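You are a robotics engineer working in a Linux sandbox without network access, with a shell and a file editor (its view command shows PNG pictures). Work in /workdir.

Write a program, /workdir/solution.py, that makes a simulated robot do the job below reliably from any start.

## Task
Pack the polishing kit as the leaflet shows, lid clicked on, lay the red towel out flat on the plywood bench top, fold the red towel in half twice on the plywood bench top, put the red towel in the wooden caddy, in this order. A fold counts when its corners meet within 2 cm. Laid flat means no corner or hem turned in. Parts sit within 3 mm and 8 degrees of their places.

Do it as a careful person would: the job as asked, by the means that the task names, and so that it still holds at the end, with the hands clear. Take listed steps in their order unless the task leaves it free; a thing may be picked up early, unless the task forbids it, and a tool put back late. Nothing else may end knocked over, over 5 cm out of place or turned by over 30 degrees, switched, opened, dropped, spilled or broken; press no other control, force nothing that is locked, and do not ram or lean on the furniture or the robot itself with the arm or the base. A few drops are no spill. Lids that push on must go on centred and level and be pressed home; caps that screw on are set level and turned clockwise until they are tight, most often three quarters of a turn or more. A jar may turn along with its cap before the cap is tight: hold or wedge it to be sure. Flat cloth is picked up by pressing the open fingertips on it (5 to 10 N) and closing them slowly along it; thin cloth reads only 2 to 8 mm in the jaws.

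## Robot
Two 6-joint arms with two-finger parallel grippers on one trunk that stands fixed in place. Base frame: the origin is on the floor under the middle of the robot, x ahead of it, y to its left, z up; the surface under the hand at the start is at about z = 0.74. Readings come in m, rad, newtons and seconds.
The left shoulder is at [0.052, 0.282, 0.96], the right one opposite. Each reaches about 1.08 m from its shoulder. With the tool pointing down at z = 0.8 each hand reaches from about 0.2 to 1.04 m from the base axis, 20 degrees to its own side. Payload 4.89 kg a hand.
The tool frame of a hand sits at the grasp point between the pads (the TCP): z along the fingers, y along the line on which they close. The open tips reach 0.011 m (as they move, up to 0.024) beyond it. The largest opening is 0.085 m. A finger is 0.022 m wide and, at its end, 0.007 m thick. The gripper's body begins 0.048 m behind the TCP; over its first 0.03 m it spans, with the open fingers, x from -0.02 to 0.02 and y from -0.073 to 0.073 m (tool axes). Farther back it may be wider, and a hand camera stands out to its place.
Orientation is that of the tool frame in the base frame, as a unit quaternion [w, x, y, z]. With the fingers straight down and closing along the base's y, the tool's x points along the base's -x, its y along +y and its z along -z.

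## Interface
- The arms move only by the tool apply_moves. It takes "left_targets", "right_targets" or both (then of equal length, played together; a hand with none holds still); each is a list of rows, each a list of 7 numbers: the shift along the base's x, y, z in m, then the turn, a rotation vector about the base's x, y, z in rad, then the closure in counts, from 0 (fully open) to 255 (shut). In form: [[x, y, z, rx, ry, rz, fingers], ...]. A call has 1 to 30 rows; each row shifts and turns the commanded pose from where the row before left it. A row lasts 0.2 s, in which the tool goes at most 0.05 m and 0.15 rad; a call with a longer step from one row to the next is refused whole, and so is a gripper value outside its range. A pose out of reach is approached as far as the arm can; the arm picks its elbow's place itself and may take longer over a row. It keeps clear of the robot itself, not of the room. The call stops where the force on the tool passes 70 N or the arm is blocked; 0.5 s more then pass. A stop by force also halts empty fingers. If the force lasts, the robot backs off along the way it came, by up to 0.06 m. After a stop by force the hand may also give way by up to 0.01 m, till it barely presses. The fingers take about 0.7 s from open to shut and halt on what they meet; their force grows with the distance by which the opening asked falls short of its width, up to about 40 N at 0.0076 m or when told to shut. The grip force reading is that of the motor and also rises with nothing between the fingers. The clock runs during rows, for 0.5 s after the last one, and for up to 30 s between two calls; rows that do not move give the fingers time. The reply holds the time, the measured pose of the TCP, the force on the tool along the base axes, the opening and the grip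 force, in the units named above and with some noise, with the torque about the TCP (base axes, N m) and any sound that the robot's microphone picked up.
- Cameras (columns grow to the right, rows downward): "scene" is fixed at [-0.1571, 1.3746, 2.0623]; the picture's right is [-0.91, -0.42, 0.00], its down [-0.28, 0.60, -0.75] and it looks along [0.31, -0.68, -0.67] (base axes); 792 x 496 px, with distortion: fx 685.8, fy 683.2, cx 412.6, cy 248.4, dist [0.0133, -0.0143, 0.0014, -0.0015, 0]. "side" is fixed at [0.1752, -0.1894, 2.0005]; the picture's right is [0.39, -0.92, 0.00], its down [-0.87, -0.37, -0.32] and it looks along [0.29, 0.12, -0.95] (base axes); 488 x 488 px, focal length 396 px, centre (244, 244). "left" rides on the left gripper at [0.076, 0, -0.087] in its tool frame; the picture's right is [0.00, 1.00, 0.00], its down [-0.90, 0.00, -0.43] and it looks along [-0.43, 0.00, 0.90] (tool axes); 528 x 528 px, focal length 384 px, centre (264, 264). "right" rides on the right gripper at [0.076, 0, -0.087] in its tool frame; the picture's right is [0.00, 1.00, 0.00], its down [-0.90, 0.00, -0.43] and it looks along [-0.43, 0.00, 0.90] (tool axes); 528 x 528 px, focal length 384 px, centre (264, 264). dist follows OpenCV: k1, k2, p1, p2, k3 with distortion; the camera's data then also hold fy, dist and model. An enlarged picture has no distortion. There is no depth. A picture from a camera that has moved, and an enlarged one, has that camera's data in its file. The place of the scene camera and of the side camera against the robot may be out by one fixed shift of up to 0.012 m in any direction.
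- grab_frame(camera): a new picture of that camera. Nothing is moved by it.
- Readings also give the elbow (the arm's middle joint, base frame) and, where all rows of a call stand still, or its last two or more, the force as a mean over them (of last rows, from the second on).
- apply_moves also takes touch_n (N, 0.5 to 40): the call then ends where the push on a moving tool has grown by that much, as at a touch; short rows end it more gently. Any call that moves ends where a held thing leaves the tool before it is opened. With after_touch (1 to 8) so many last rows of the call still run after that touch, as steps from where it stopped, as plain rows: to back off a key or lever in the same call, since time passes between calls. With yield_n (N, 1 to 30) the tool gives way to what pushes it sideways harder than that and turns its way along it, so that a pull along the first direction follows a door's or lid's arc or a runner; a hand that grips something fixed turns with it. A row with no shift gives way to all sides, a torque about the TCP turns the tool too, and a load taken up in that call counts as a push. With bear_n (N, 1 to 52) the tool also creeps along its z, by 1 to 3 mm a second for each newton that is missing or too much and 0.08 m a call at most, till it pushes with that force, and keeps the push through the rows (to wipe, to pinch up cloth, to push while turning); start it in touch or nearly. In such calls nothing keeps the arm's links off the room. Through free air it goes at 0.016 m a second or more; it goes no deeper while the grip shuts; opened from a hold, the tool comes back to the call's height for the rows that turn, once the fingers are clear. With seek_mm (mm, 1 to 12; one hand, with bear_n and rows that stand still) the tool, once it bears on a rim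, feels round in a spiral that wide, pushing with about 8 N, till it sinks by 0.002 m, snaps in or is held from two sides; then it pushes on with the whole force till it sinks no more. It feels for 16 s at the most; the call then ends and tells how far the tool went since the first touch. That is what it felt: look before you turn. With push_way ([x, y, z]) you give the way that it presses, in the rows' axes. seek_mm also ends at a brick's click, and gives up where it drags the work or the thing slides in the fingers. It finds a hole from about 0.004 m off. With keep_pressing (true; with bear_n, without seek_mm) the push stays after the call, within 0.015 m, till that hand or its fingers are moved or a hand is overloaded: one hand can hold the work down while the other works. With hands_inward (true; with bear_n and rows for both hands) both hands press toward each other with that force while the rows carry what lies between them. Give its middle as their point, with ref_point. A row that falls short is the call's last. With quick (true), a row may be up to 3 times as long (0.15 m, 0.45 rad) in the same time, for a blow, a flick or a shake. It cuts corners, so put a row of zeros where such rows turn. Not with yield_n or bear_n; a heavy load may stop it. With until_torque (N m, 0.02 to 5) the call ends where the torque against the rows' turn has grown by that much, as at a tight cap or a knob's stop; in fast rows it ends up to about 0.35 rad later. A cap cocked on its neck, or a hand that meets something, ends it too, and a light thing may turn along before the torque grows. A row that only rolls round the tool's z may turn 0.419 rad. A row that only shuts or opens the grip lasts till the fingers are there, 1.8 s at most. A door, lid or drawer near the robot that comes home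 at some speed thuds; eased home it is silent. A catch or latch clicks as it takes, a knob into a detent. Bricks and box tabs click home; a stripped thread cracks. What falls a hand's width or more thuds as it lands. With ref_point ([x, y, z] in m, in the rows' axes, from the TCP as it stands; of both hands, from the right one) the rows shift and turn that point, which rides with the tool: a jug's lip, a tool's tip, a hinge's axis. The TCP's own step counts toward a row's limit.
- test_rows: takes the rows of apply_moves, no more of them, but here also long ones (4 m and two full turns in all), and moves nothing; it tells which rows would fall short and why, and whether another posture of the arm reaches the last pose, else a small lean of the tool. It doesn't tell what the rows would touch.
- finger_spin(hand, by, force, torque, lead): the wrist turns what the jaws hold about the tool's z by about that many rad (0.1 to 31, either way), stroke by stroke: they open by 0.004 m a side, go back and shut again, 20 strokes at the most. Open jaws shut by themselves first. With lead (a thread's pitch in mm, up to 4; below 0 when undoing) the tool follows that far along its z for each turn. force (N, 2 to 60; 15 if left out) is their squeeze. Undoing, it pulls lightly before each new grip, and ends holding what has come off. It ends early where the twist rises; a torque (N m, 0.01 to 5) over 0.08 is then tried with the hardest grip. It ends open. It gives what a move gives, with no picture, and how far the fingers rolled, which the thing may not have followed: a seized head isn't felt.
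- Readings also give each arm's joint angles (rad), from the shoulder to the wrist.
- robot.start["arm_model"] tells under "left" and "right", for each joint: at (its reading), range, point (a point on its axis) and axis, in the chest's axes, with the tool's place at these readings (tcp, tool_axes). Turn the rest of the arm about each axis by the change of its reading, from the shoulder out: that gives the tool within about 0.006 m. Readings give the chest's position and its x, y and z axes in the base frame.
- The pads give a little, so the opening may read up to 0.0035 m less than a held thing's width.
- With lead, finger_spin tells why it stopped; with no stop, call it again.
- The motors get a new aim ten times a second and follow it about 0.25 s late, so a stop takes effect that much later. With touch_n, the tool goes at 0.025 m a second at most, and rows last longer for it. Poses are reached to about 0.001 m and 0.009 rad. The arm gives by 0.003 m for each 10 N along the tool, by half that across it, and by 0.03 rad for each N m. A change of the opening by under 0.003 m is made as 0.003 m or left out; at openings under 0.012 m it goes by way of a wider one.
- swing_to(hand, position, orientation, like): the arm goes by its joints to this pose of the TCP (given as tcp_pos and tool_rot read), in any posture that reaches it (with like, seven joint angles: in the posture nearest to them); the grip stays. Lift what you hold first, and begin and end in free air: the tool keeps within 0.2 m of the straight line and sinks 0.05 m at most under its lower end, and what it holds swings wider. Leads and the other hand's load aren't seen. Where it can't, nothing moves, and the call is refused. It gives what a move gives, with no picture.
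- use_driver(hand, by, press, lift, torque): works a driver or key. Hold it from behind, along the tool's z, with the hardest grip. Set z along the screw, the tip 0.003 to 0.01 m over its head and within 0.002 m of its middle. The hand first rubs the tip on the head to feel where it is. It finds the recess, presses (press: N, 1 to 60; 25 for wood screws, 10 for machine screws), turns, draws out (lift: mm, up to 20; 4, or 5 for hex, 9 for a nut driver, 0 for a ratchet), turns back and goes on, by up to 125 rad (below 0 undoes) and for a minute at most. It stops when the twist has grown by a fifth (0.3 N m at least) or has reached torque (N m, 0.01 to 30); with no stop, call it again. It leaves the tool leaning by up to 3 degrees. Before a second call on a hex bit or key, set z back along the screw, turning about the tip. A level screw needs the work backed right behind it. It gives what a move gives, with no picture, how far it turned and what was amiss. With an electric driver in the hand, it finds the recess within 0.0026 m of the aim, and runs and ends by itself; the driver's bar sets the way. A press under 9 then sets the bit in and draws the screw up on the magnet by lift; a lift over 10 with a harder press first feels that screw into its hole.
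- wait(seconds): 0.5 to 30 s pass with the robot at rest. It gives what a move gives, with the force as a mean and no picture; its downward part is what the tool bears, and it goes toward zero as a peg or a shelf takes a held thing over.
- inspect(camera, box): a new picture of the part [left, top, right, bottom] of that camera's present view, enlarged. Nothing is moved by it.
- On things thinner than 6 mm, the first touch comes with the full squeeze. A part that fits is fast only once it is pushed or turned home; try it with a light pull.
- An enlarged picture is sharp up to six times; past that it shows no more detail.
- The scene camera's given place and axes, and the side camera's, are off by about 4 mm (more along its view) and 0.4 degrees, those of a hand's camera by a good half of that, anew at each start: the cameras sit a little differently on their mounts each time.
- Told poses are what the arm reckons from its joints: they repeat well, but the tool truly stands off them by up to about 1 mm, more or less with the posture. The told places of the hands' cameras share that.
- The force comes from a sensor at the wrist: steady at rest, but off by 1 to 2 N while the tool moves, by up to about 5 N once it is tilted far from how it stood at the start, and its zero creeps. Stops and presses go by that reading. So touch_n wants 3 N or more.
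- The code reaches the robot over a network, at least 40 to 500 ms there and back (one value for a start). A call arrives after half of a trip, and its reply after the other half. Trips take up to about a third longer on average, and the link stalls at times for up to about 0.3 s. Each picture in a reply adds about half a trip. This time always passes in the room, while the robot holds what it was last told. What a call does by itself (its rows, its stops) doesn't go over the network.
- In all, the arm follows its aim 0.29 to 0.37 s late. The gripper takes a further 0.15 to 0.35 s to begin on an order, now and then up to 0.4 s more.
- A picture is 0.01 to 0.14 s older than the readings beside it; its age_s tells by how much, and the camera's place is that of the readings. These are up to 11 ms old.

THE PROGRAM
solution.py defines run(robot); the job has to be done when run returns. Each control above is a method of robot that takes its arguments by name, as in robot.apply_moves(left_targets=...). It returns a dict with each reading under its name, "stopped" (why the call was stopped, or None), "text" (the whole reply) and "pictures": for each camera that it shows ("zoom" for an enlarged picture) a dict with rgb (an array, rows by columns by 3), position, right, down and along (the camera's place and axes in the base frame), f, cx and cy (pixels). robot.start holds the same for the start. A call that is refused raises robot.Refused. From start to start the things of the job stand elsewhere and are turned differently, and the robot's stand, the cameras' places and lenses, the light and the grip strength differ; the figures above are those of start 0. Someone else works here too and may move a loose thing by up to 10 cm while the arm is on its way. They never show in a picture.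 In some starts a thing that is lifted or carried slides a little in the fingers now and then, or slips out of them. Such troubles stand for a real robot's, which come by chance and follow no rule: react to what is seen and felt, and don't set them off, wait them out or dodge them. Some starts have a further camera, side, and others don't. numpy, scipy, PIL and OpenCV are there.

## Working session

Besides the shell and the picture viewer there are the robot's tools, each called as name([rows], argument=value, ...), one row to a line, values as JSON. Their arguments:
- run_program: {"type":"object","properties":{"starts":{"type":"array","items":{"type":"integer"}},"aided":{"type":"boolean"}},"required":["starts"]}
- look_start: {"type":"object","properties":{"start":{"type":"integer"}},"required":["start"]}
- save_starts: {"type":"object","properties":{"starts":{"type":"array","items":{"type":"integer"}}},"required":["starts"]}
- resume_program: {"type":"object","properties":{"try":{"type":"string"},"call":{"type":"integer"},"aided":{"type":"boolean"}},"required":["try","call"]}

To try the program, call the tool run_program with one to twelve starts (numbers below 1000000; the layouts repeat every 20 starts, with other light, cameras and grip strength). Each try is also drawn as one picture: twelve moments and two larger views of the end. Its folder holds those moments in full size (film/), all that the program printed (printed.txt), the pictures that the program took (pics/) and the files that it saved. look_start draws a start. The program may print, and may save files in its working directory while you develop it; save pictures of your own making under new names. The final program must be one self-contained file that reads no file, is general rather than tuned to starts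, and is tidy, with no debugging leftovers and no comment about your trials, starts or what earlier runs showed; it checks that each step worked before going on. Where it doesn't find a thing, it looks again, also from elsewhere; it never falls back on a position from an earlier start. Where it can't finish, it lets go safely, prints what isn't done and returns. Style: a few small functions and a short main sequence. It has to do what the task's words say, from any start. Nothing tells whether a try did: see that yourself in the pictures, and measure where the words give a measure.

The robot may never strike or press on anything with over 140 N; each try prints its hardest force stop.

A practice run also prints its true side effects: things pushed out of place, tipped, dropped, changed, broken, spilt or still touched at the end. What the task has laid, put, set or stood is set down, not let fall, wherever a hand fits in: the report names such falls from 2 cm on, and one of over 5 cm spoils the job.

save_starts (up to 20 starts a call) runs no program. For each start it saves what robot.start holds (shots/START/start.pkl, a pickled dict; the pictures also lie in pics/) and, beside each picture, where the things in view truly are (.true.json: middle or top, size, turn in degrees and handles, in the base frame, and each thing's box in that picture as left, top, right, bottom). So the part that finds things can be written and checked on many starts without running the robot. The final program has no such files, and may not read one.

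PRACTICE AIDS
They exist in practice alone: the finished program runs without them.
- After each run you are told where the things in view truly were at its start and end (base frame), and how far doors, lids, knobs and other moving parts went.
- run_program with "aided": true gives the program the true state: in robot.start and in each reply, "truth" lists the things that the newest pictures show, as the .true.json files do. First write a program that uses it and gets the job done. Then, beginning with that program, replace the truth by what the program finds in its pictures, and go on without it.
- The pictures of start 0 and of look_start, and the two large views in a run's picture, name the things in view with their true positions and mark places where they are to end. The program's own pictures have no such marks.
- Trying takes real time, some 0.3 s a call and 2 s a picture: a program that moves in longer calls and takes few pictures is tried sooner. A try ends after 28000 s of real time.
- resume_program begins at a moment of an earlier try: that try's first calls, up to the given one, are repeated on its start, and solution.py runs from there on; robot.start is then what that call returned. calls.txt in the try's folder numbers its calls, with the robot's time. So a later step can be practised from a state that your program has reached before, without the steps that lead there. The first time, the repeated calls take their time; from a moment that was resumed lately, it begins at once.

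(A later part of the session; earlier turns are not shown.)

```bash
cd /workdir; cat src/f_main.py; ls runs/104_start1017 runs/104_start1017/pics | tail -80; sed -n 280,310p runs/104_start1017/calls.txt | cut -c1-300
```

```text
# ---------------------------------------------------------------- the job

def persist(job, step, *details):
    """Do a step on the towel; after a mishap, let go and begin it again."""
    for setbacks in range(3):
        job.room.setbacks = setbacks
        try:
            return step(job, *details)
        except Trouble as trouble:
            if setbacks == 2:
                raise
            print("Trying again:", trouble)
            clear_hands(job)


def clear_hands(job):
    """Set down what the hands hold of the towel, and take them out of the way."""
    arms = job.arms
    holding = [hand for hand in HANDS if 0.0006 < arms.width(hand) < 0.012 and arms.asked[hand] == 0]
    if holding:
        arms.move({hand: [np.r_[max(arms.pose(hand)[0], job.room.front + 0.05), arms.pose(hand)[1], BENCH + 0.07,
                                arms.pose(hand)[3:]]] for hand in holding}, step=0.012, touch_n=8)
        arms.jaws(holding, 0.04, rows=4)
    arms.park(*HANDS)


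def lay_flat(job):
    persist(job, spread)


def fold_twice(job):
    """After each fold, the towel is turned so that the side to be taken next faces the robot."""
    for folds, angle in enumerate((0.5 * np.pi, 0.75 * np.pi)):
        persist(job, fold, folds)
        persist(job, turn_towel, folds + 1, angle)


def put_in_caddy(job):
    persist(job, stow)
    check_tray(job)


def run(robot):
    job = Job(robot)
    begin(job)  #D
    steps = {"pack the kit": pack_kit, "lay the towel flat": lay_flat,
             "fold the towel twice": fold_twice, "put the towel in the caddy": put_in_caddy}
    for done, step in enumerate(steps.values()):
        try:
            step(job)
        except Exception as trouble:        # whatever it was, the hands must still let go
            print(f"Stopped: {trouble}. Not done: " + "; ".join(list(steps)[done:]))
            break
    clear_hands(job)
111_right.json
111_right.png
116_right.json
116_right.png
128_right.json
128_right.png
130_right.json
130_right.png
132_right.json
132_right.png
136_right.json
136_right.png
142_right.json
142_right.png
153_right.json
153_right.png
156_right.json
156_right.png
158_right.json
158_right.png
162_right.json
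162_right.png
170_right.json
170_right.png
183_left.json
183_left.png
202_left.json
202_left.png
213_left.json
213_left.png
223_left.json
223_left.png
226_right.json
226_right.png
234_right.json
234_right.png
236_right.json
236_right.png
244_right.json
244_right.png
246_right.json
246_right.png
255_right.json
255_right.png
256_left.json
256_left.png
257_right.json
257_right.png
264_right.json
264_right.png
265_left.json
265_left.png
274_right.json
274_right.png
282_right.json
282_right.png
289_right.json
289_right.png
298_right.json
298_right.png
299_left.json
299_left.png
300_right.json
300_right.png
307_right.json
307_right.png
308_left.json
308_left.png
317_right.json
317_right.png
326_right.json
326_right.png
333_right.json
333_right.png
335_right.json
335_right.png
341_right.json
341_right.png
355_right.json
355_right.png
280 634.0 s apply_moves
281 636.2 s apply_moves
282 639.6 s apply_moves
283 641.2 s apply_moves
284 644.3 s apply_moves
285 644.6 s grab_frame
286 648.9 s apply_moves
287 649.3 s grab_frame
288 651.9 s test_rows
289 652.3 s test_rows
290 652.7 s test_rows
291 653.0 s test_rows
292 657.4 s apply_moves
293 657.8 s grab_frame
294 662.8 s apply_moves
295 667.5 s apply_moves
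296 669.0 s apply_moves
297 676.0 s apply_moves
298 677.2 s apply_moves
299 683.8 s apply_moves
300 690.8 s apply_moves
301 693.1 s apply_moves
302 694.9 s apply_moves
303 696.9 s apply_moves
304 700.0 s apply_moves
305 700.4 s grab_frame
306 704.3 s apply_moves
```

```bash
cd /workdir; cat src/a_motion.py; cat devlib.py 2>/dev/null || ls; cat dev.sh exp_r.py
```

```text
"""Pack the polishing kit, spread the red towel, fold it twice and lay it in the caddy.

A pose is [x, y, z, yaw, pitch, roll] of a TCP in the base frame; at zero angles the fingers point
down and close along y. Lengths are in metres, angles in radians.
"""
from dataclasses import dataclass, field
from itertools import product

import cv2
import numpy as np
from scipy import ndimage
from scipy.optimize import least_squares
from scipy.spatial.transform import Rotation

LEFT, RIGHT = HANDS = ("left", "right")
SIDE, OTHER = {LEFT: 1, RIGHT: -1}, {LEFT: RIGHT, RIGHT: LEFT}
DOWN = Rotation.from_quat([0, 1, 0, 0])
UP = np.array([0.0, 0.0, 1.0])
AHEAD, ASIDE = np.eye(2)
BENCH = 0.74
OPEN = 0.085
LENS = np.array([0.076, 0.0, -0.087])       # hand camera, in the tool frame
PARKED = {LEFT: (0.36, 0.46, 1.05, 0, 0, 0), RIGHT: (0.40, -0.30, 1.05, 0, 0, 0)}


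class Trouble(Exception):
    """A step did not work."""


# ---------------------------------------------------------------- geometry

def unit(v):
    return np.asarray(v, float) / np.linalg.norm(v)


def across(v):
    """The level vector a quarter turn to the left of v."""
    return np.array([-v[1], v[0]])


def heading(angle):
    return np.array([np.cos(angle), np.sin(angle)])


def bearing(v):
    return np.arctan2(v[1], v[0])


def at(xy, height=0.0):
    """The point at this height over the bench."""
    return np.array([xy[0], xy[1], BENCH + height])


def attitude(angles):
    return Rotation.from_euler("ZYX", angles) * DOWN


def posed(point, offset, angles):
    """The pose that brings a point of the tool frame (offset) to a point of the base frame."""
    return np.r_[point - attitude(angles).apply(np.array(offset, float)), angles]


def shifted(pose, shift):
    return np.r_[pose[:3] + shift, pose[3:]]


def steps_along(poses):
    """The shift and the turn from each pose to the next."""
    turns = attitude(poses[:, 3:])
    return np.c_[np.diff(poses[:, :3], axis=0), (turns[1:] * turns[:-1].inv()).as_rotvec()]


def tip_reach(width):
    """How far the fingertips stand beyond the TCP at this opening."""
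    return np.sqrt(0.0575 ** 2 - (width / 2 - 0.0055) ** 2) - 0.033


def arm_balls(hand, pose):
    """The arm's spare at this pose, and balls (x, y, z, radius) that cover wrist and forearm.

    The spare runs out as the arm stretches, and as the hand points so far outward that it nears its own wrist.
    """
    along = attitude(pose[3:]).apply(UP)
    shoulder = np.array([0.06, 0.42 * SIDE[hand], 0.96])
    third = pose[:3] - 0.242 * along
    span = third - shoulder
    swing = bearing(span) + SIDE[hand] * np.arcsin(min(1, 0.134 / np.hypot(*span[:2])))
    normal = np.r_[across(heading(swing)), 0]
    back = -unit(np.cross(along, normal))
    second = third + 0.1 * back
    first = second + 0.134 * SIDE[hand] * normal
    stretch = np.linalg.norm(first - shoulder)
    bend = np.sqrt(max(0, 0.167 - stretch ** 2 / 4))
    elbow = (shoulder + first) / 2 + bend * np.cross(unit(first - shoulder), normal)
    centres = [third, second + 0.02 * back, first + 0.015 * SIDE[hand] * normal, *np.linspace(first, elbow, 5)[1:]]
    return min(0.817 - stretch, 0.2 * (0.75 - SIDE[hand] * along @ normal)), np.c_[centres, [0.06] * 7]


# ---------------------------------------------------------------- motion

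class Arms:
    """Moves the hands along waypoints, always starting from where they are measured to be."""

    def __init__(self, robot):
        self.robot = robot
        self.now = robot.start
        self.clicked = False
        self.asked = {hand: OPEN if self.width(hand) > 0.08 else 0.0 for hand in HANDS}

    def pose(self, hand):
        turn = Rotation.from_quat(np.roll(self.now[hand + "_tool_rot"], -1))
        return np.r_[self.now[hand + "_tcp_pos"], (turn * DOWN.inv()).as_euler("ZYX")]

    def width(self, hand):
        return self.now[hand + "_grip_width"]

    def force(self, hand):
        return np.array(self.now[hand + "_force"])

    def send(self, steps, widths, **options):
        """Play steps and openings for each hand; tell whether all of them ran."""
        rows = {hand + "_targets": np.c_[steps[hand], np.interp(widths[hand], (0, OPEN), (255, 0))].tolist()
                for hand in steps}
        for first in range(0, len(next(iter(rows.values()))), 30):
            chunk = {name: part[first:first + 30] for name, part in rows.items()}
            self.now = self.robot.apply_moves(**chunk, **options)
            self.clicked |= any(line.startswith("heard") and ("snap" in line or "click" in line)
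                                for line in self.now["text"].splitlines())
            if self.now["stopped"]:
                return False
        return True

    def move(self, paths, step=0.04, width=None, rest=0, **options):
        """Lead the hands together through their waypoints, at most `step` a row.

        One width is taken up at once; with one for each waypoint, the jaws keep pace with the hands.
        """
        tracks, progress = {hand: [self.pose(hand)] for hand in paths}, []
        for done, goals in enumerate(zip(*paths.values())):
            legs = [np.array(goal, float) - tracks[hand][-1] for hand, goal in zip(paths, goals)]
            count = 1 + int(max(max(np.linalg.norm(leg[:3]) / step,
                                    np.abs(leg[3:]).sum() / min(0.14, 6 * step + 0.02)) for leg in legs))
            shares = np.arange(1, count + 1) / count
            progress += list(done + shares)
            for hand, leg in zip(paths, legs):
                tracks[hand] += list(tracks[hand][-1] + np.outer(shares, leg))
        steps, widths = {}, {}
        for hand, track in tracks.items():
            steps[hand] = steps_along(np.array(track + track[-1:] * rest))
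            marks = np.r_[self.asked[hand], width] if np.ndim(width) else [self.asked[hand] if width is None else width]
            widths[hand] = np.interp(progress + progress[-1:] * rest, range(len(marks)), marks)
            self.asked[hand] = marks[-1]
        return self.send(steps, widths, **options)

    def lead(self, paths, **options):
        """Move, and make sure that the hands get there."""
        if not self.move(paths, **options) or not self.stand_at({hand: path[-1] for hand, path in paths.items()}):
            note("miss", *[self.pose(hand)[:3] - poses[-1][:3] for hand, poses in paths.items()], [l[:130] for l in self.now["text"].splitlines() if "short" in l])  #D
            raise Trouble(self.now["stopped"] or "a hand does not get to its place")

    def stand_at(self, poses):
        return all(np.linalg.norm(self.pose(hand)[:3] - pose[:3]) < 0.007 for hand, pose in poses.items())

    def reaches(self, paths):
        """Whether the arms can get through these waypoints."""
        rows = {}
        for hand, path in paths.items():
            steps = steps_along(np.array([self.pose(hand), *path]))
            rows[hand + "_targets"] = np.c_[steps, np.zeros(len(steps))].tolist()
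        return "short" not in self.robot.test_rows(**rows)["text"]

    def go(self, hand, *waypoints, **options):
        return self.move({hand: waypoints}, **options)

    def settle(self, hand, pose):
        """Correct the last fraction of a millimetre; tell whether the pose is reached."""
        for _ in range(3):
            if np.linalg.norm(self.pose(hand)[:2] - pose[:2]) < 0.0004:
                break
            self.go(hand, pose, step=0.01, rest=1)
        return np.linalg.norm(self.pose(hand)[:3] - pose[:3]) < 0.003

    def jaws(self, hands, width, rows=1, **options):
        """Change the opening evenly over some rows while the hands stand still."""
        widths = {hand: np.linspace(self.asked[hand], width, rows + 1)[1:] for hand in hands}
        self.asked.update(dict.fromkeys(hands, width))
        return self.send({hand: np.zeros((rows, 6)) for hand in hands}, widths, **options)

    def raise_by(self, hands, height, **options):
        return self.move({hand: [shifted(self.pose(hand), height * UP)] for hand in hands}, **options)

    def travel(self, goals, over=0.12, **options):
        """Rise until the TCPs are `over` the bench, cross, and come down to the goals."""
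        paths = {}
        for hand, goal in goals.items():
            ends = [self.pose(hand), np.array(goal, float)]
            paths[hand] = [shifted(end, max(0, BENCH + over - end[2]) * UP) for end in ends] + ends[1:]
        there = self.move(paths, **options) and self.stand_at(goals)
        if not there: note("travel", [l[:150] for l in self.now["text"].splitlines() if "short" in l])  #D
        return there

    def park(self, *hands):
        if not self.stand_at({hand: PARKED[hand] for hand in hands}):
            self.travel({hand: PARKED[hand] for hand in hands}, 0.15, width=OPEN)


# ---------------------------------------------------------------- keeping clear

CADDY_HALF = np.array([0.118, 0.155])
CADDY_TOP, BLOCK_TOP, SOCKET_FLOOR, TRAY_FLOOR = 0.030, 0.027, 0.012, 0.005
BLOCK_EDGE, SOCKET_ROW = 0.075, 0.112       # across the caddy, from its middle
TRAY = (0.0, -0.037)


def to_caddy(caddy, xy):
    along = heading(caddy[2])
    return (xy - caddy[:2]) @ np.c_[along, across(along)]


def from_caddy(caddy, xy):
    along = heading(caddy[2])
    return caddy[:2] + np.asarray(xy) @ np.array([along, across(along)])


def hand_balls(pose, width):
    """Balls (x, y, z, radius) that cover fingers, gripper and camera; the fingertips come first."""
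    half, tip = width / 2, tip_reach(width)
    balls = [(x, side * y, z, radius) for x, y, z, radius in [
        (-0.008, half + 0.004, tip - 0.004, 0.004), (0.008, half + 0.004, tip - 0.004, 0.004),
        (0, half + 0.004, tip - 0.022, 0.011), (0, half + 0.012, tip - 0.045, 0.016),
        (0, 0.05, -0.065, 0.024)] for side in (-1, 1)]
    balls = np.array(balls + [(0, 0, -0.07, 0.025), (0, 0, -0.12, 0.045), (0.085, 0, -0.1, 0.03)])
    return np.c_[pose[:3] + attitude(pose[3:]).apply(balls[:, :3]), balls[:, 3]]


@dataclass
class Room:
    """What has been seen of the surroundings."""
    front: float = None                     # x of the bench's near edge
    wall: float = None                      # y of the bench's right edge, where the wall begins
    leaflet: float = None                   # x of the leaflet's foot
    caddy: np.ndarray = None                # x, y, yaw
    places: dict = field(default_factory=dict)      # for each part, its foot and its axis
    towel: list = field(default_factory=list)       # points that the towel covers
    setbacks: int = 0                       # after each one, the hand looks and reaches a little differently

    def level(self, xy):
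        """The height of what a thing at this place rests on."""
        local = to_caddy(self.caddy, xy[:2])
        if (np.abs(local) > CADDY_HALF).any():
            return 0.0
        return CADDY_TOP if local[1] > BLOCK_EDGE else TRAY_FLOOR

    def off_walls(self, points):
        """The points' level distance from the caddy's walls and socket block."""
        local = to_caddy(self.caddy, points[..., :2])
        outside = (np.abs(local) - CADDY_HALF).max(axis=-1)
        return np.maximum(outside, np.minimum(-outside - 0.008, BLOCK_EDGE - local[..., 1]))

    def home(self):
        """Where the flat towel's middle is in good reach of both hands and clear of the caddy."""
        corners = from_caddy(self.caddy, CADDY_HALF * list(product((-1, 1), repeat=2)))
        return np.array([self.front + 0.2, max(0.04, corners[:, 1].max() + 0.2)])

    def obstacles(self, points, ignore=()):
        """For each low obstacle, the points' level distance from it and their height over it."""
        found = [] if "caddy" in ignore else [(self.off_walls(points), points[:, 2] - BENCH - CADDY_TOP)]
        for part, (foot, axis) in self.places.items():
            if part not in ignore:
                along = np.clip((points[:, :2] - foot[:2]) @ axis[:2], 0, part.height)
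                aside = np.linalg.norm(points[:, :2] - foot[:2] - np.outer(along, axis[:2]), axis=1)
                top = foot[2] + (part.height if axis[2] > 0.5 else part.radius)
                found.append((aside - part.radius, points[:, 2] - top))
        return found

    def clearance(self, hand, pose, width, ignore=()):
        """The least room left to hand and wrist at this pose; the arm's spare counts as room too."""
        spare, arm = arm_balls(hand, pose)
        balls = np.r_[hand_balls(pose, width), arm]
        x, y, z, radius = balls.T
        gaps = [y - self.wall, 0.8 * (self.leaflet - x) + 0.58 * (z - BENCH), np.where(radius > 0.02, z - BENCH, 1)]
        gaps += [np.maximum(aside, above) for aside, above in self.obstacles(balls, ignore)]
        return min(spare - 0.005, (np.array(gaps) - radius).min())

    def best_pose(self, hand, options, width, ignore=(), enough=0.02):
        """Of (pose, cost) options, the cheapest one that leaves room; and its worth."""
        worths = [min(self.clearance(hand, pose, width, ignore), enough) - cost for pose, cost in options]
        best = np.argmax([worth + 0.002 * np.sin(self.setbacks * (pose[3] + 1))
                          for worth, (pose, _) in zip(worths, options)])
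        return options[best][0], worths[best]


import pickle
np.set_printoptions(precision=4, suppress=True, linewidth=150, legacy='1.25')
def thing(truth,name,key='centre'):
    truth=truth['things'] if isinstance(truth,dict) else truth
    return next((t for t in truth if t['name']==name and key in t),None)
def fmt(a):
    if isinstance(a,Part): return a.name
    if isinstance(a,np.ndarray): return str((a*1000).round(1) if np.abs(a).max()<0.2 else a.round(2))
    if isinstance(a,float): return f'{a:.3f}'
    return str(a)
class Spy:
    n=0
    def __init__(s,r): s.r=r; s.start=r.start; s.Refused=r.Refused
    def __getattr__(s,k):
        def f(**a):
            Spy.n+=1; o=getattr(s.r,k)(**a); Spy.last=o
            snd=[l for l in o['text'].split('\n') if any(w in l.lower() for w in ('sound','hear','click','thud'))]
            if snd or (o.get('stopped') and 'touch_n' not in a): note('!',k,o['stopped'],[x[:120] for x in snd])
            return o
        return f
import builtins
def log(*a):
    with open('log.txt','a') as f: builtins.print(*a,file=f)
def print(*a): log(f'#{Spy.n}',*a); builtins.print(f'#{Spy.n}',*a)
def note(*a): log(f'#{Spy.n}',*map(fmt,a))
TRUE={'wax tin':'wax tin','tin lid':'tin lid','brush':'round waxing brush','phial':'phial of polish','wax stick':'carnauba stick'}
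def inhand(job,view,grip):
    pose=job.arms.pose(RIGHT); foot,axis=grip.place(pose); back=attitude(pose[3:]).inv()
    sc,f=fit_part(view,grip.part,foot,axis,reach=30)
    t=thing(Spy.last['truth'],TRUE[grip.part.name]) if 'truth' in Spy.last else None
    if np.linalg.norm(f-foot)>0.003 or (t and np.linalg.norm(np.array(t["centre"])-foot-axis*grip.part.height/2)>0.002): note("inhand",grip.part,float(sc),back.apply(f-foot),*( ('true',back.apply(np.array(t['centre'])-foot-axis*grip.part.height/2),np.diff(t['foot_top_z'])) if t else ()))
def snap(job,size=0.45):
    c=job.robot.start['pictures'].get('scene')
    if c is None: c=getattr(job,'scene',None) or job.robot.grab_frame(camera='scene')['pictures']['scene']; job.scene=c
    p=(job.arms.pose(RIGHT)[:3]*0.7+job.arms.pose(LEFT)[:3]*0.3) if job.arms.pose(RIGHT)[1]>-0.15 else job.arms.pose(RIGHT)[:3]
    p[2]=0.83; d=p-c['position']; z=d@c['along']; u=c['cx']+c['f']*(d@c['right'])/z; v=c['cy']+c['f']*(d@c['down'])/z; h=size/z*c['f']/2
    job.robot.inspect(camera='scene',box=[int(max(u-h,0)),int(max(v-h,0)),int(min(u+h,792)),int(min(v+h,496))])
    t=thing(Spy.last['truth'],'red towel') if 'truth' in Spy.last else None
    if t: log('      hang',(1000*(np.array(t['own_corners'])-[*job.arms.pose(RIGHT)[:2],0.74])).round().astype(int).tolist())
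def tw(tag,outline=None):
    t=thing(Spy.last['truth'],'red towel') if 'truth' in Spy.last else None
    extra=''
    if outline is not None:
        m,a,b=box_of(outline); extra='box %dx%d fill %.3f area %.3f'%(2000*np.linalg.norm(a),2000*np.linalg.norm(b),area_of(outline)/4/np.linalg.norm(a)/np.linalg.norm(b),area_of(outline)/TOWEL**2)
    if not t: return note(tag,extra)
    c=np.array(t['own_corners']); D=lambda i,j:int(1000*np.linalg.norm(c[i,:2]-c[j,:2])); I=lambda v:np.round(1000*v).astype(int).tolist()
    pairs=[(i,j) for i in range(4) for j in range(i) if D(i,j)<120]
    if len(pairs)>2: o=np.argsort(c[:,2]); extra+=' GAP %d %s'%(max(D(i,j) for i in range(4) for j in range(i)),I((c[o[1:]]-c[o[0]])[:,:2]))
    elif pairs: extra+=' GAP %d %s'%(max(D(*p) for p in pairs),[I(np.diff(c[sorted(p,key=lambda i:c[i,2])],axis=0)[0,:2]) for p in pairs])
    else: extra+=' diag %d %d'%(D(0,2),D(1,3))
    note(tag,'open',t['lies_open'],'top',int(1000*(t['top_z']-0.74)),extra)
def prepare(robot):
    job=Job(Spy(robot)); job.packed=list(KIT) if robot.start['time']>1 else []
    job.arms.travel({LEFT: PARKED[LEFT], RIGHT: (0.48, -0.3, 1.2, 0, 0, 0)}, rest=1,width=OPEN)
    find_edges(job.look(), job.room); survey(job)
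    return job
def quick(robot):
    job=Job(Spy(robot)); job.packed=list(KIT)
    tr=job.robot.grab_frame(camera='scene')['truth']; T=lambda n,k='centre':thing(tr,n,k)
    job.scene=Spy.last['pictures']['scene']
    room=job.room; b=T('plywood bench top','top'); room.front=b['top'][0]-0.35; room.wall=b['top'][1]-0.595; room.leaflet=room.front+0.46
    c=T('wooden caddy'); room.caddy=np.array([*c['centre'][:2],np.radians(c['yaw'])])
    for p in KIT:
        t=T(TRUE[p.name])
        if t: room.places[p]=(np.array([*t['centre'][:2],t['foot_top_z'][0]]),UP)
    return job

HOMEY=0
def true_corners():
    t=thing(Spy.last['truth'],'red towel') if 'truth' in Spy.last else None
    return np.array(t['own_corners']) if t else np.zeros((4,3))
def mark(job):
    job.robot.grab_frame(camera='scene'); c=true_corners(); o=np.argsort(c[:,0]); job.ref=(c,sorted(o[:2],key=lambda i:c[i,1])+sorted(o[2:],key=lambda i:c[i,1]))
def rel(tag,job):
    h=RIGHT; job.robot.inspect(camera=h,box=[114,200,414,500]); p=job.arms.pose(h); p=p[:3]+attitude(p[3:]).apply([0,0,0.024]); c0,o=job.ref; c=true_corners(); d=(c-[*p[:2],0.74])[o]*1000
    I=lambda v:np.round(v).astype(int)
    log('   ',tag,'w',round(job.arms.width(LEFT)*1000,1),round(job.arms.width(RIGHT)*1000,1),'x',I(d[:,0]),'y',I(d[:,1]),'z',I(d[:,2]),'far moved',I(1000*(c-c0)[o[2:],:2]).tolist())
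def resumed(robot):
    robot=Spy(robot); robot.start=robot.wait(seconds=0.5)
    tr=robot.grab_frame(camera='scene')['truth']; T=lambda n,k='centre':thing(tr,n,k)
    job=Job(robot); job.packed=list(KIT); job.scene=Spy.last['pictures']['scene']
    room=job.room; b=T('plywood bench top','top'); job.true_front=room.front=b['top'][0]-0.35; room.wall=b['top'][1]-0.595; room.leaflet=room.front+0.46
    c=T('wooden caddy'); room.caddy=np.array([*c['centre'][:2],np.radians(c['yaw'])])
    room.places={p:(seat_of(room,p),UP) for p in KIT}
    return job
def showlog(): builtins.print(open('log.txt').read())
#!/bin/bash
cd /workdir; cat src/[a-y]_*.py devlib.py ${1:-exp.py} > solution.py; python -m pyflakes solution.py 2>/dev/null; python -c "import ast;ast.parse(open('solution.py').read())"
def begin(job): pass
def run(robot):
    job=resumed(robot); tr=Spy.last['truth']; job.packed=[]
    for p in KIT:
        t=thing(tr,TRUE[p.name])
        if t and np.linalg.norm(np.array(t['centre'])-seat_of(job.room,p)-p.height/2*UP)>0.006: break
        job.packed.append(p)
    job.mounts[RIGHT][0]=1e-6; job.room.caddy=None; let_go(job)
    try: pack_kit(job)
    except Trouble as t: print('FAILED',t)
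    builtins.print(''.join(l for l in open('log.txt') if ' track ' not in l)[:1500])
```

```bash
cd /workdir; cat src/d_towel.py; ls runs/104_start1017/film; head -c 1500 runs/104_start1017/printed.txt
```

```text
# ---------------------------------------------------------------- seeing the towel

TOWEL = 0.326
DIAGONAL = TOWEL * np.sqrt(2)
LAYER = 0.0012                              # what one layer of cloth reads in the jaws
PINCH, INSET = 0.052, 0.042                 # a corner is gathered over this width, this far from its tip


def outline_in(view, height=0.002):
    """The outline of the towel as this picture shows it, in points a millimetre apart, or None."""
    cell, corner = 0.001, np.array([0.2, -0.8])
    mask = np.uint8(view.chart(view.shares["towel"], corner, (1000, 1500), cell, height) > 0.5)
    contours = [contour for contour in cv2.findContours(mask, cv2.RETR_EXTERNAL, cv2.CHAIN_APPROX_NONE)[0]
                if cv2.contourArea(contour) > 5000]
    return corner + cell * max(contours, key=cv2.contourArea)[:, 0, ::-1] if contours else None


def area_of(outline):
    return cv2.contourArea(np.float32(outline))


def box_of(outline):
    """The smallest rectangle round the outline: its middle and its half sides, the longer one first."""
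    corners = cv2.boxPoints(cv2.minAreaRect(np.float32(outline))).astype(float)
    return corners.mean(axis=0), *sorted(np.diff(corners[:3], axis=0) / 2, key=np.linalg.norm, reverse=True)


def find_front(view, guess):
    """The x of the bench's near edge, from the stretches of it that neither towel nor fingers hide."""
    cell, corner, size = 0.0005, np.array([guess - 0.03, view.place[1] - 0.3]), (120, 1200)
    shown = in_sight(view, at((guess - 0.005, corner[1])) + np.outer(range(size[1]), (0, cell, 0)))
    shown &= view.chart(view.shares["towel"], corner, size, cell).max(axis=0) < 0.3
    if shown.sum() < 40:
        return guess
    warmth = np.median(view.chart(view.tint[..., 1] + view.tint[..., 2], corner, size, cell)[:, shown], axis=1)
    return corner[0] + cell * ndimage.gaussian_filter1d(np.exp(warmth), 2, order=1).argmax()


def look_down(job, hand, xy, span):
    """Bring this hand's camera over the point, high enough to take in a span; the other hand stands back."""
    offset = LENS + max(0.35, 1.45 * span) * np.array([-0.22, 0, 0.975])
    options = [(posed(at(xy), offset, (yaw, lean, 0)), 0.03 * abs(lean - 0.2) + 0.002 * abs(yaw))
               for yaw, lean in product((-0.5, 0, 0.5), LEANS)]
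    job.arms.park(OTHER[hand])
    job.arms.travel({hand: job.room.best_pose(hand, options, OPEN)[0]}, 0.15, width=OPEN, rest=2)
    return job.look(hand)


def see_towel(job, hand, near, span):
    """The whole outline of the towel, which is first looked for near this point.

    The bench's edge is noted from the same picture, so that the camera's errors cancel between the two.
    """
    for y in (0.2, -0.1, 0.4, 0.1, 0.2):
        view = look_down(job, hand, near, span)
        outline = outline_in(view)
        if outline is not None and in_sight(view, np.c_[outline, [BENCH] * len(outline)]).all():
            job.room.front = find_front(view, job.room.front)
            return outline
        near, span = (job.room.front + 0.2, y) if outline is None else box_of(outline)[0], min(1.25 * span, 0.6)
    raise Trouble("cannot see the whole towel")


@dataclass
class Tip:
    """A point of the outline, the way from it into the cloth, and the angle of the outline there."""
    point: np.ndarray
    inward: np.ndarray
    angle: float

    @classmethod
    def at(cls, outline, index):
        rays = np.roll(outline, -index, axis=0) - outline[index]
        beyond = np.flatnonzero(np.linalg.norm(rays, axis=1) > 0.045)
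        first, second = unit(rays[beyond[0]]), unit(rays[beyond[-1]])
        return cls(outline[index], unit(first + second + 1e-9), np.arccos(np.clip(first @ second, -1, 1)))

    def inset(self, depth):
        return self.point + depth * self.inward


def tips_of(outline):
    """The ends of the outline's longest chord, and the points farthest to either side of it."""
    hull = cv2.convexHull(np.float32(outline), returnPoints=False)[:, 0]
    spans = np.linalg.norm(outline[hull, None] - outline[hull], axis=2)
    ends = hull[list(np.unravel_index(spans.argmax(), spans.shape))]
    aside = outline @ across(outline[ends[1]] - outline[ends[0]])
    return [[Tip.at(outline, index) for index in pair] for pair in (ends, (aside.argmin(), aside.argmax()))]


# ---------------------------------------------------------------- handling the towel

def share_out(points):
    """Which hand takes which of two points."""
    return dict(zip(HANDS, sorted(points, key=lambda point: -point[1] - 0.3 * point[0])))


def tip_pose(point, angles):
    """The pose that has the lower edge of the shut fingertips at this point."""
    return posed(point + 0.011 * abs(np.sin(angles[1])) * UP, (0, 0, tip_reach(0.0)), angles)


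def gap_between(left, right):
    """The room between the two hands and wrists at these poses."""
    first, second = [np.r_[hand_balls(pose, PINCH), arm_balls(hand, pose)[1]]
                     for hand, pose in [(LEFT, left), (RIGHT, right)]]
    return (np.linalg.norm(first[:, None, :3] - second[:, :3], axis=2) - first[:, None, 3] - second[:, 3]).min()


def rate_routes(room, routes, turns=(-np.pi, 0, np.pi)):
    """Ways (worth, poses by hand) of following routes of (fingertip point, yaw), with the hands turned and leaning."""
    options = []
    for hand, route in routes.items():
        plans = [[tip_pose(point, (yaw + turn, lean, 0)) for point, yaw in route]
                 for turn, lean in product(turns, LEANS)]
        rated = [(min(0.02, *(room.clearance(hand, pose, 0.03) for pose in poses)) - 0.015 * abs(poses[0][4])
                  - 0.002 * abs(poses[0][3]), poses) for poses in plans if max(abs(pose[3]) for pose in poses) < 2.2]
        options.append(sorted(rated, key=lambda option: -option[0])[:20])
    for choice in product(*options):
        ratings, paths = zip(*choice)
        yield sum(ratings) + min(0.05, *map(gap_between, *paths)) - 0.05, dict(zip(routes, paths))


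def plan_routes(job, routes, **options):
    """The best poses for these routes that the arms can follow."""
    refused = []
    for worth, plan in sorted(rate_routes(job.room, routes, **options), key=lambda way: -way[0]):
        angles = np.array([poses[0][3:] for poses in plan.values()])
        if worth > -0.04 and all(np.abs(angles - other).max() > 0.15 for other in refused):
            if job.arms.reaches({hand: [shifted(poses[0], 0.12 * UP), *poses] for hand, poses in plan.items()}):
                if refused or worth < -0.005: note("plan", float(worth), len(refused))  #D
                return plan
            refused.append(angles)
    raise Trouble("the towel lies out of reach")


def jaw_yaw(closing):
    """The yaw, within a quarter turn of zero, at which the jaws close along this direction."""
    return bearing(closing) % np.pi - np.pi / 2


def press_on(job, poses, width, force):
    """Set the fingertips on the cloth at these poses."""
    arms = job.arms
    arms.travel({hand: shifted(pose, 0.05 * UP) for hand, pose in poses.items()}, 0.12, width=width, rest=1)
    arms.lead({hand: [shifted(pose, 0.006 * UP)] for hand, pose in poses.items()}, step=0.02)
    arms.jaws(list(poses), width, rows=6, bear_n=force, push_way=[0, 0, -1])


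def drag(job, plan, width, force):
    """Slide the cloth under the fingertips from the first poses of the plan to the second."""
    arms = job.arms
    press_on(job, {hand: poses[0] for hand, poses in plan.items()}, width, force)
    arms.move({hand: [np.r_[poses[1][:2], arms.pose(hand)[2], poses[1][3:]]] for hand, poses in plan.items()},
              step=0.009, bear_n=force, push_way=[0, 0, -1])
    for _ in range(2):
        if arms.raise_by(list(plan), 0.04, step=0.02):
            break


def pinch(job, poses):
    """Gather the cloth between the fingertips at these poses; a hand that gets too little opens wider."""
    arms, empty, force = job.arms, list(poses), 7
    for wider in (0, 0.008, 0.016, 0.004):
        press_on(job, {hand: poses[hand] for hand in empty}, PINCH + wider, force)
        for _ in range(3):
            arms.asked.update({hand: min(OPEN, max(0.0, arms.width(hand))) for hand in empty})
            if arms.jaws(empty, 0.0, rows=9, bear_n=force, push_way=[0, 0, -1]):
                break
        note("pinch", np.array([arms.width(hand) for hand in HANDS]))  #D
        empty = [hand for hand in empty if arms.width(hand) < 1.2 * LAYER]
        if not empty:
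            return
    raise Trouble("the towel does not come between the fingers")


def hoist(job, routes):
    """Pinch the towel where both routes begin, lead it along them and let go; tell whether both hands kept hold."""
    arms, plan = job.arms, plan_routes(job, routes)
    pinch(job, {hand: poses[0] for hand, poses in plan.items()})
    for stage in range(1, len(plan[LEFT])):
        for _ in range(2):
            if arms.move({hand: [poses[stage]] for hand, poses in plan.items()}, step=0.015):
                break
        held = min(map(arms.width, HANDS)) > LAYER / 2
        if not held: note("lost", stage, np.array([arms.width(hand) for hand in HANDS]))  #D
        if not held and routes[LEFT][stage][0][2] < BENCH + 0.03:
            break
    arms.jaws(HANDS, 0.045, rows=4)
    arms.move({hand: [shifted(arms.pose(hand), height * UP) for height in (0.01, 0.02, 0.05)] for hand in HANDS},
              step=0.02)
    return held


def homeward(room, spots, length):
    """Where two opposite corners go, this far apart, for the towel to lie square at its folding place."""
    chord = spots[LEFT] - spots[RIGHT]
    reach = length / 2 * unit(np.copysign(1, chord))
    return {hand: room.home() + SIDE[hand] * reach for hand in HANDS}


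def tent(job, ends):
    """Lift the towel by two opposite corners, so that the other two fall out, and set it down again."""
    spots = share_out([tip.inset(INSET) for tip in ends])
    goals = homeward(job.room, spots, np.linalg.norm(spots[LEFT] - spots[RIGHT]))
    first, last = [jaw_yaw(across(places[LEFT] - places[RIGHT])) for places in (spots, goals)]
    last += np.pi * round((first - last) / np.pi)
    stations = [(0, 0), (0, 0.025), (0.2, 0.015), (0.45, 0.015), (0.7, 0.015), (1, 0.015), (1, 0.14), (1, 0.005)]
    return hoist(job, {hand: [(at(spots[hand] + share * (goals[hand] - spots[hand]), height),
                               first + share * (last - first)) for share, height in stations] for hand in HANDS})


def drape(job, tips):
    """Hang the towel from two neighbouring corners, so that every roll falls out, and draw it out on the bench."""
    spots = share_out([tip.inset(INSET) for tip in tips])
    chord, middle = spots[LEFT] - spots[RIGHT], (spots[LEFT] + spots[RIGHT]) / 2
    turn, routes = bearing(ASIDE) - bearing(chord), {}
    sense = np.sign(across(chord) @ (tips[0].inward + tips[1].inward))
    for hand, spot in spots.items():
        yaw = jaw_yaw(across(min(tips, key=lambda tip: np.linalg.norm(tip.point - spot)).inward))
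        side = job.room.home() + SIDE[hand] * np.linalg.norm(chord) / 2 * ASIDE
        routes[hand] = [(at(spot + sense * ahead * unit(across(chord)), height), yaw)
                        for ahead, height in [(0, 0), (0, 0.025), (0.1, 0.2)]]
        routes[hand] += [(at(side + sense * ahead * AHEAD, height), yaw + 0.7 * turn) for ahead, height in
                         [(-0.19, 0.35), (-0.19, 0.305), (-0.13, 0.275), (-0.06, 0.22), (0.11, 0.04), (0.16, 0.01)]]
    return hoist(job, routes)


def smooth(job, tips, force):
    """Draw two opposite corners apart under the fingertips."""
    spots = share_out([tip.inset(0.03) for tip in tips])
    goals = homeward(job.room, spots, DIAGONAL - 0.06)
    routes = {hand: [(at(spots[hand]), 0), (at(goals[hand]), 0)] for hand in HANDS}
    drag(job, plan_routes(job, routes, turns=np.arange(-1.6, 1.7, 0.4)), 0.0, force)


def oddness(tips):
    """How unlike the two ends of a free hem these tips are."""
    length = np.linalg.norm(tips[0].point - tips[1].point)
    return sum(abs(tip.angle - np.pi / 2) for tip in tips) + 10 * abs(length - TOWEL)


def spread(job):
    """Open the towel out and smooth it until it lies as a full square."""
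    middle, lifted, strokes = (job.room.front + 0.21, 0.2), False, 0
    for _ in range(18):
        outline = see_towel(job, LEFT, middle, DIAGONAL)
        (ends, sides), middle = tips_of(outline), box_of(outline)[0]
        covered = area_of(outline) / TOWEL ** 2
        sharp = max(tip.angle for tip in sides) < 1.85
        stretched = np.linalg.norm(ends[1].point - ends[0].point) > DIAGONAL - 0.025
        tw('spread', outline)  #D
        if sharp and covered > max(0.96 - 0.004 * strokes, 0.915):
            return
        if strokes % 6 == 3 and covered < 0.9 and not lifted:
            lifted = drape(job, min(product(ends, sides), key=oddness))
        elif stretched and not (sharp or lifted):
            lifted = tent(job, ends)
        else:
            smooth(job, sides if sharp or lifted else ends, 4 if strokes < 3 else 8)
            lifted, strokes = False, strokes + 1
    raise Trouble("the towel does not lie flat")
00_0s.png
01_26s.png
02_62s.png
03_92s.png
04_133s.png
05_170s.png
06_239s.png
07_300s.png
08_413s.png
09_509s.png
10_663s.png
11_704s.png
Trying again: the wax tin is not where it was
Stopped: the towel does not lie within the tray. Not done: put the towel in the caddy
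```

```bash
cd /workdir; cat pick.py; ls runs/104_start1017/; python pick.py 3 560 104_1017:326 104_1017:333 104_1017:335 104_1017:341 104_1017:355; ls runs/104_start1011/pics | grep png | tr '\n' ' '
```

```text
import sys,glob
from PIL import Image,ImageDraw
# usage: pick.py cols size run:num[:crop] ...
cols,sz=int(sys.argv[1]),int(sys.argv[2]); it=sys.argv[3:]
W=Image.new('RGB',(cols*sz,sz*((len(it)+cols-1)//cols)))
for i,s in enumerate(it):
    r,n,*c=s.split(':'); f=[f for f in sorted(glob.glob(f'/workdir/runs/{r.replace("_","_start")}/pics/{n}*.png'))][0]
    im=Image.open(f).convert('RGB')
    if c: im=im.crop((84,0,444,360))
    im=im.resize((sz,int(sz*im.size[1]/im.size[0])),Image.LANCZOS); ImageDraw.Draw(im).text((3,3),s,fill=(0,255,255)); W.paste(im,((i%cols)*sz,(i//cols)*sz))
W.save('/workdir/tmp/sheet.png')
calls.txt
film
film.png
pics
printed.txt
solution.py
000_left.png 000_right.png 000_scene.png 000_side.png 002_right.png 005_right.png 008_right.png 011_right.png 014_right.png 016_right.png 019_right.png 021_right.png 025_right.png 034_right.png 048_right.png 050_right.png 053_right.png 057_right.png 064_right.png 079_right.png 081_right.png 084_right.png 089_right.png 097_right.png 109_right.png 112_right.png 114_right.png 121_right.png 129_right.png 141_right.png 143_right.png 145_right.png 150_right.png 156_right.png 169_left.png 188_left.png 198_left.png 208_left.png 212_right.png 214_right.png 221_right.png 224_right.png 231_right.png 233_right.png 243_right.png 244_left.png 245_right.png 252_right.png 253_left.png 261_right.png 269_right.png 277_right.png 284_right.png 294_right.png 295_left.png 296_right.png 302_right.png 303_left.png 312_right.png 321_right.png 328_right.png 330_right.png 336_right.png 350_right.png 
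```

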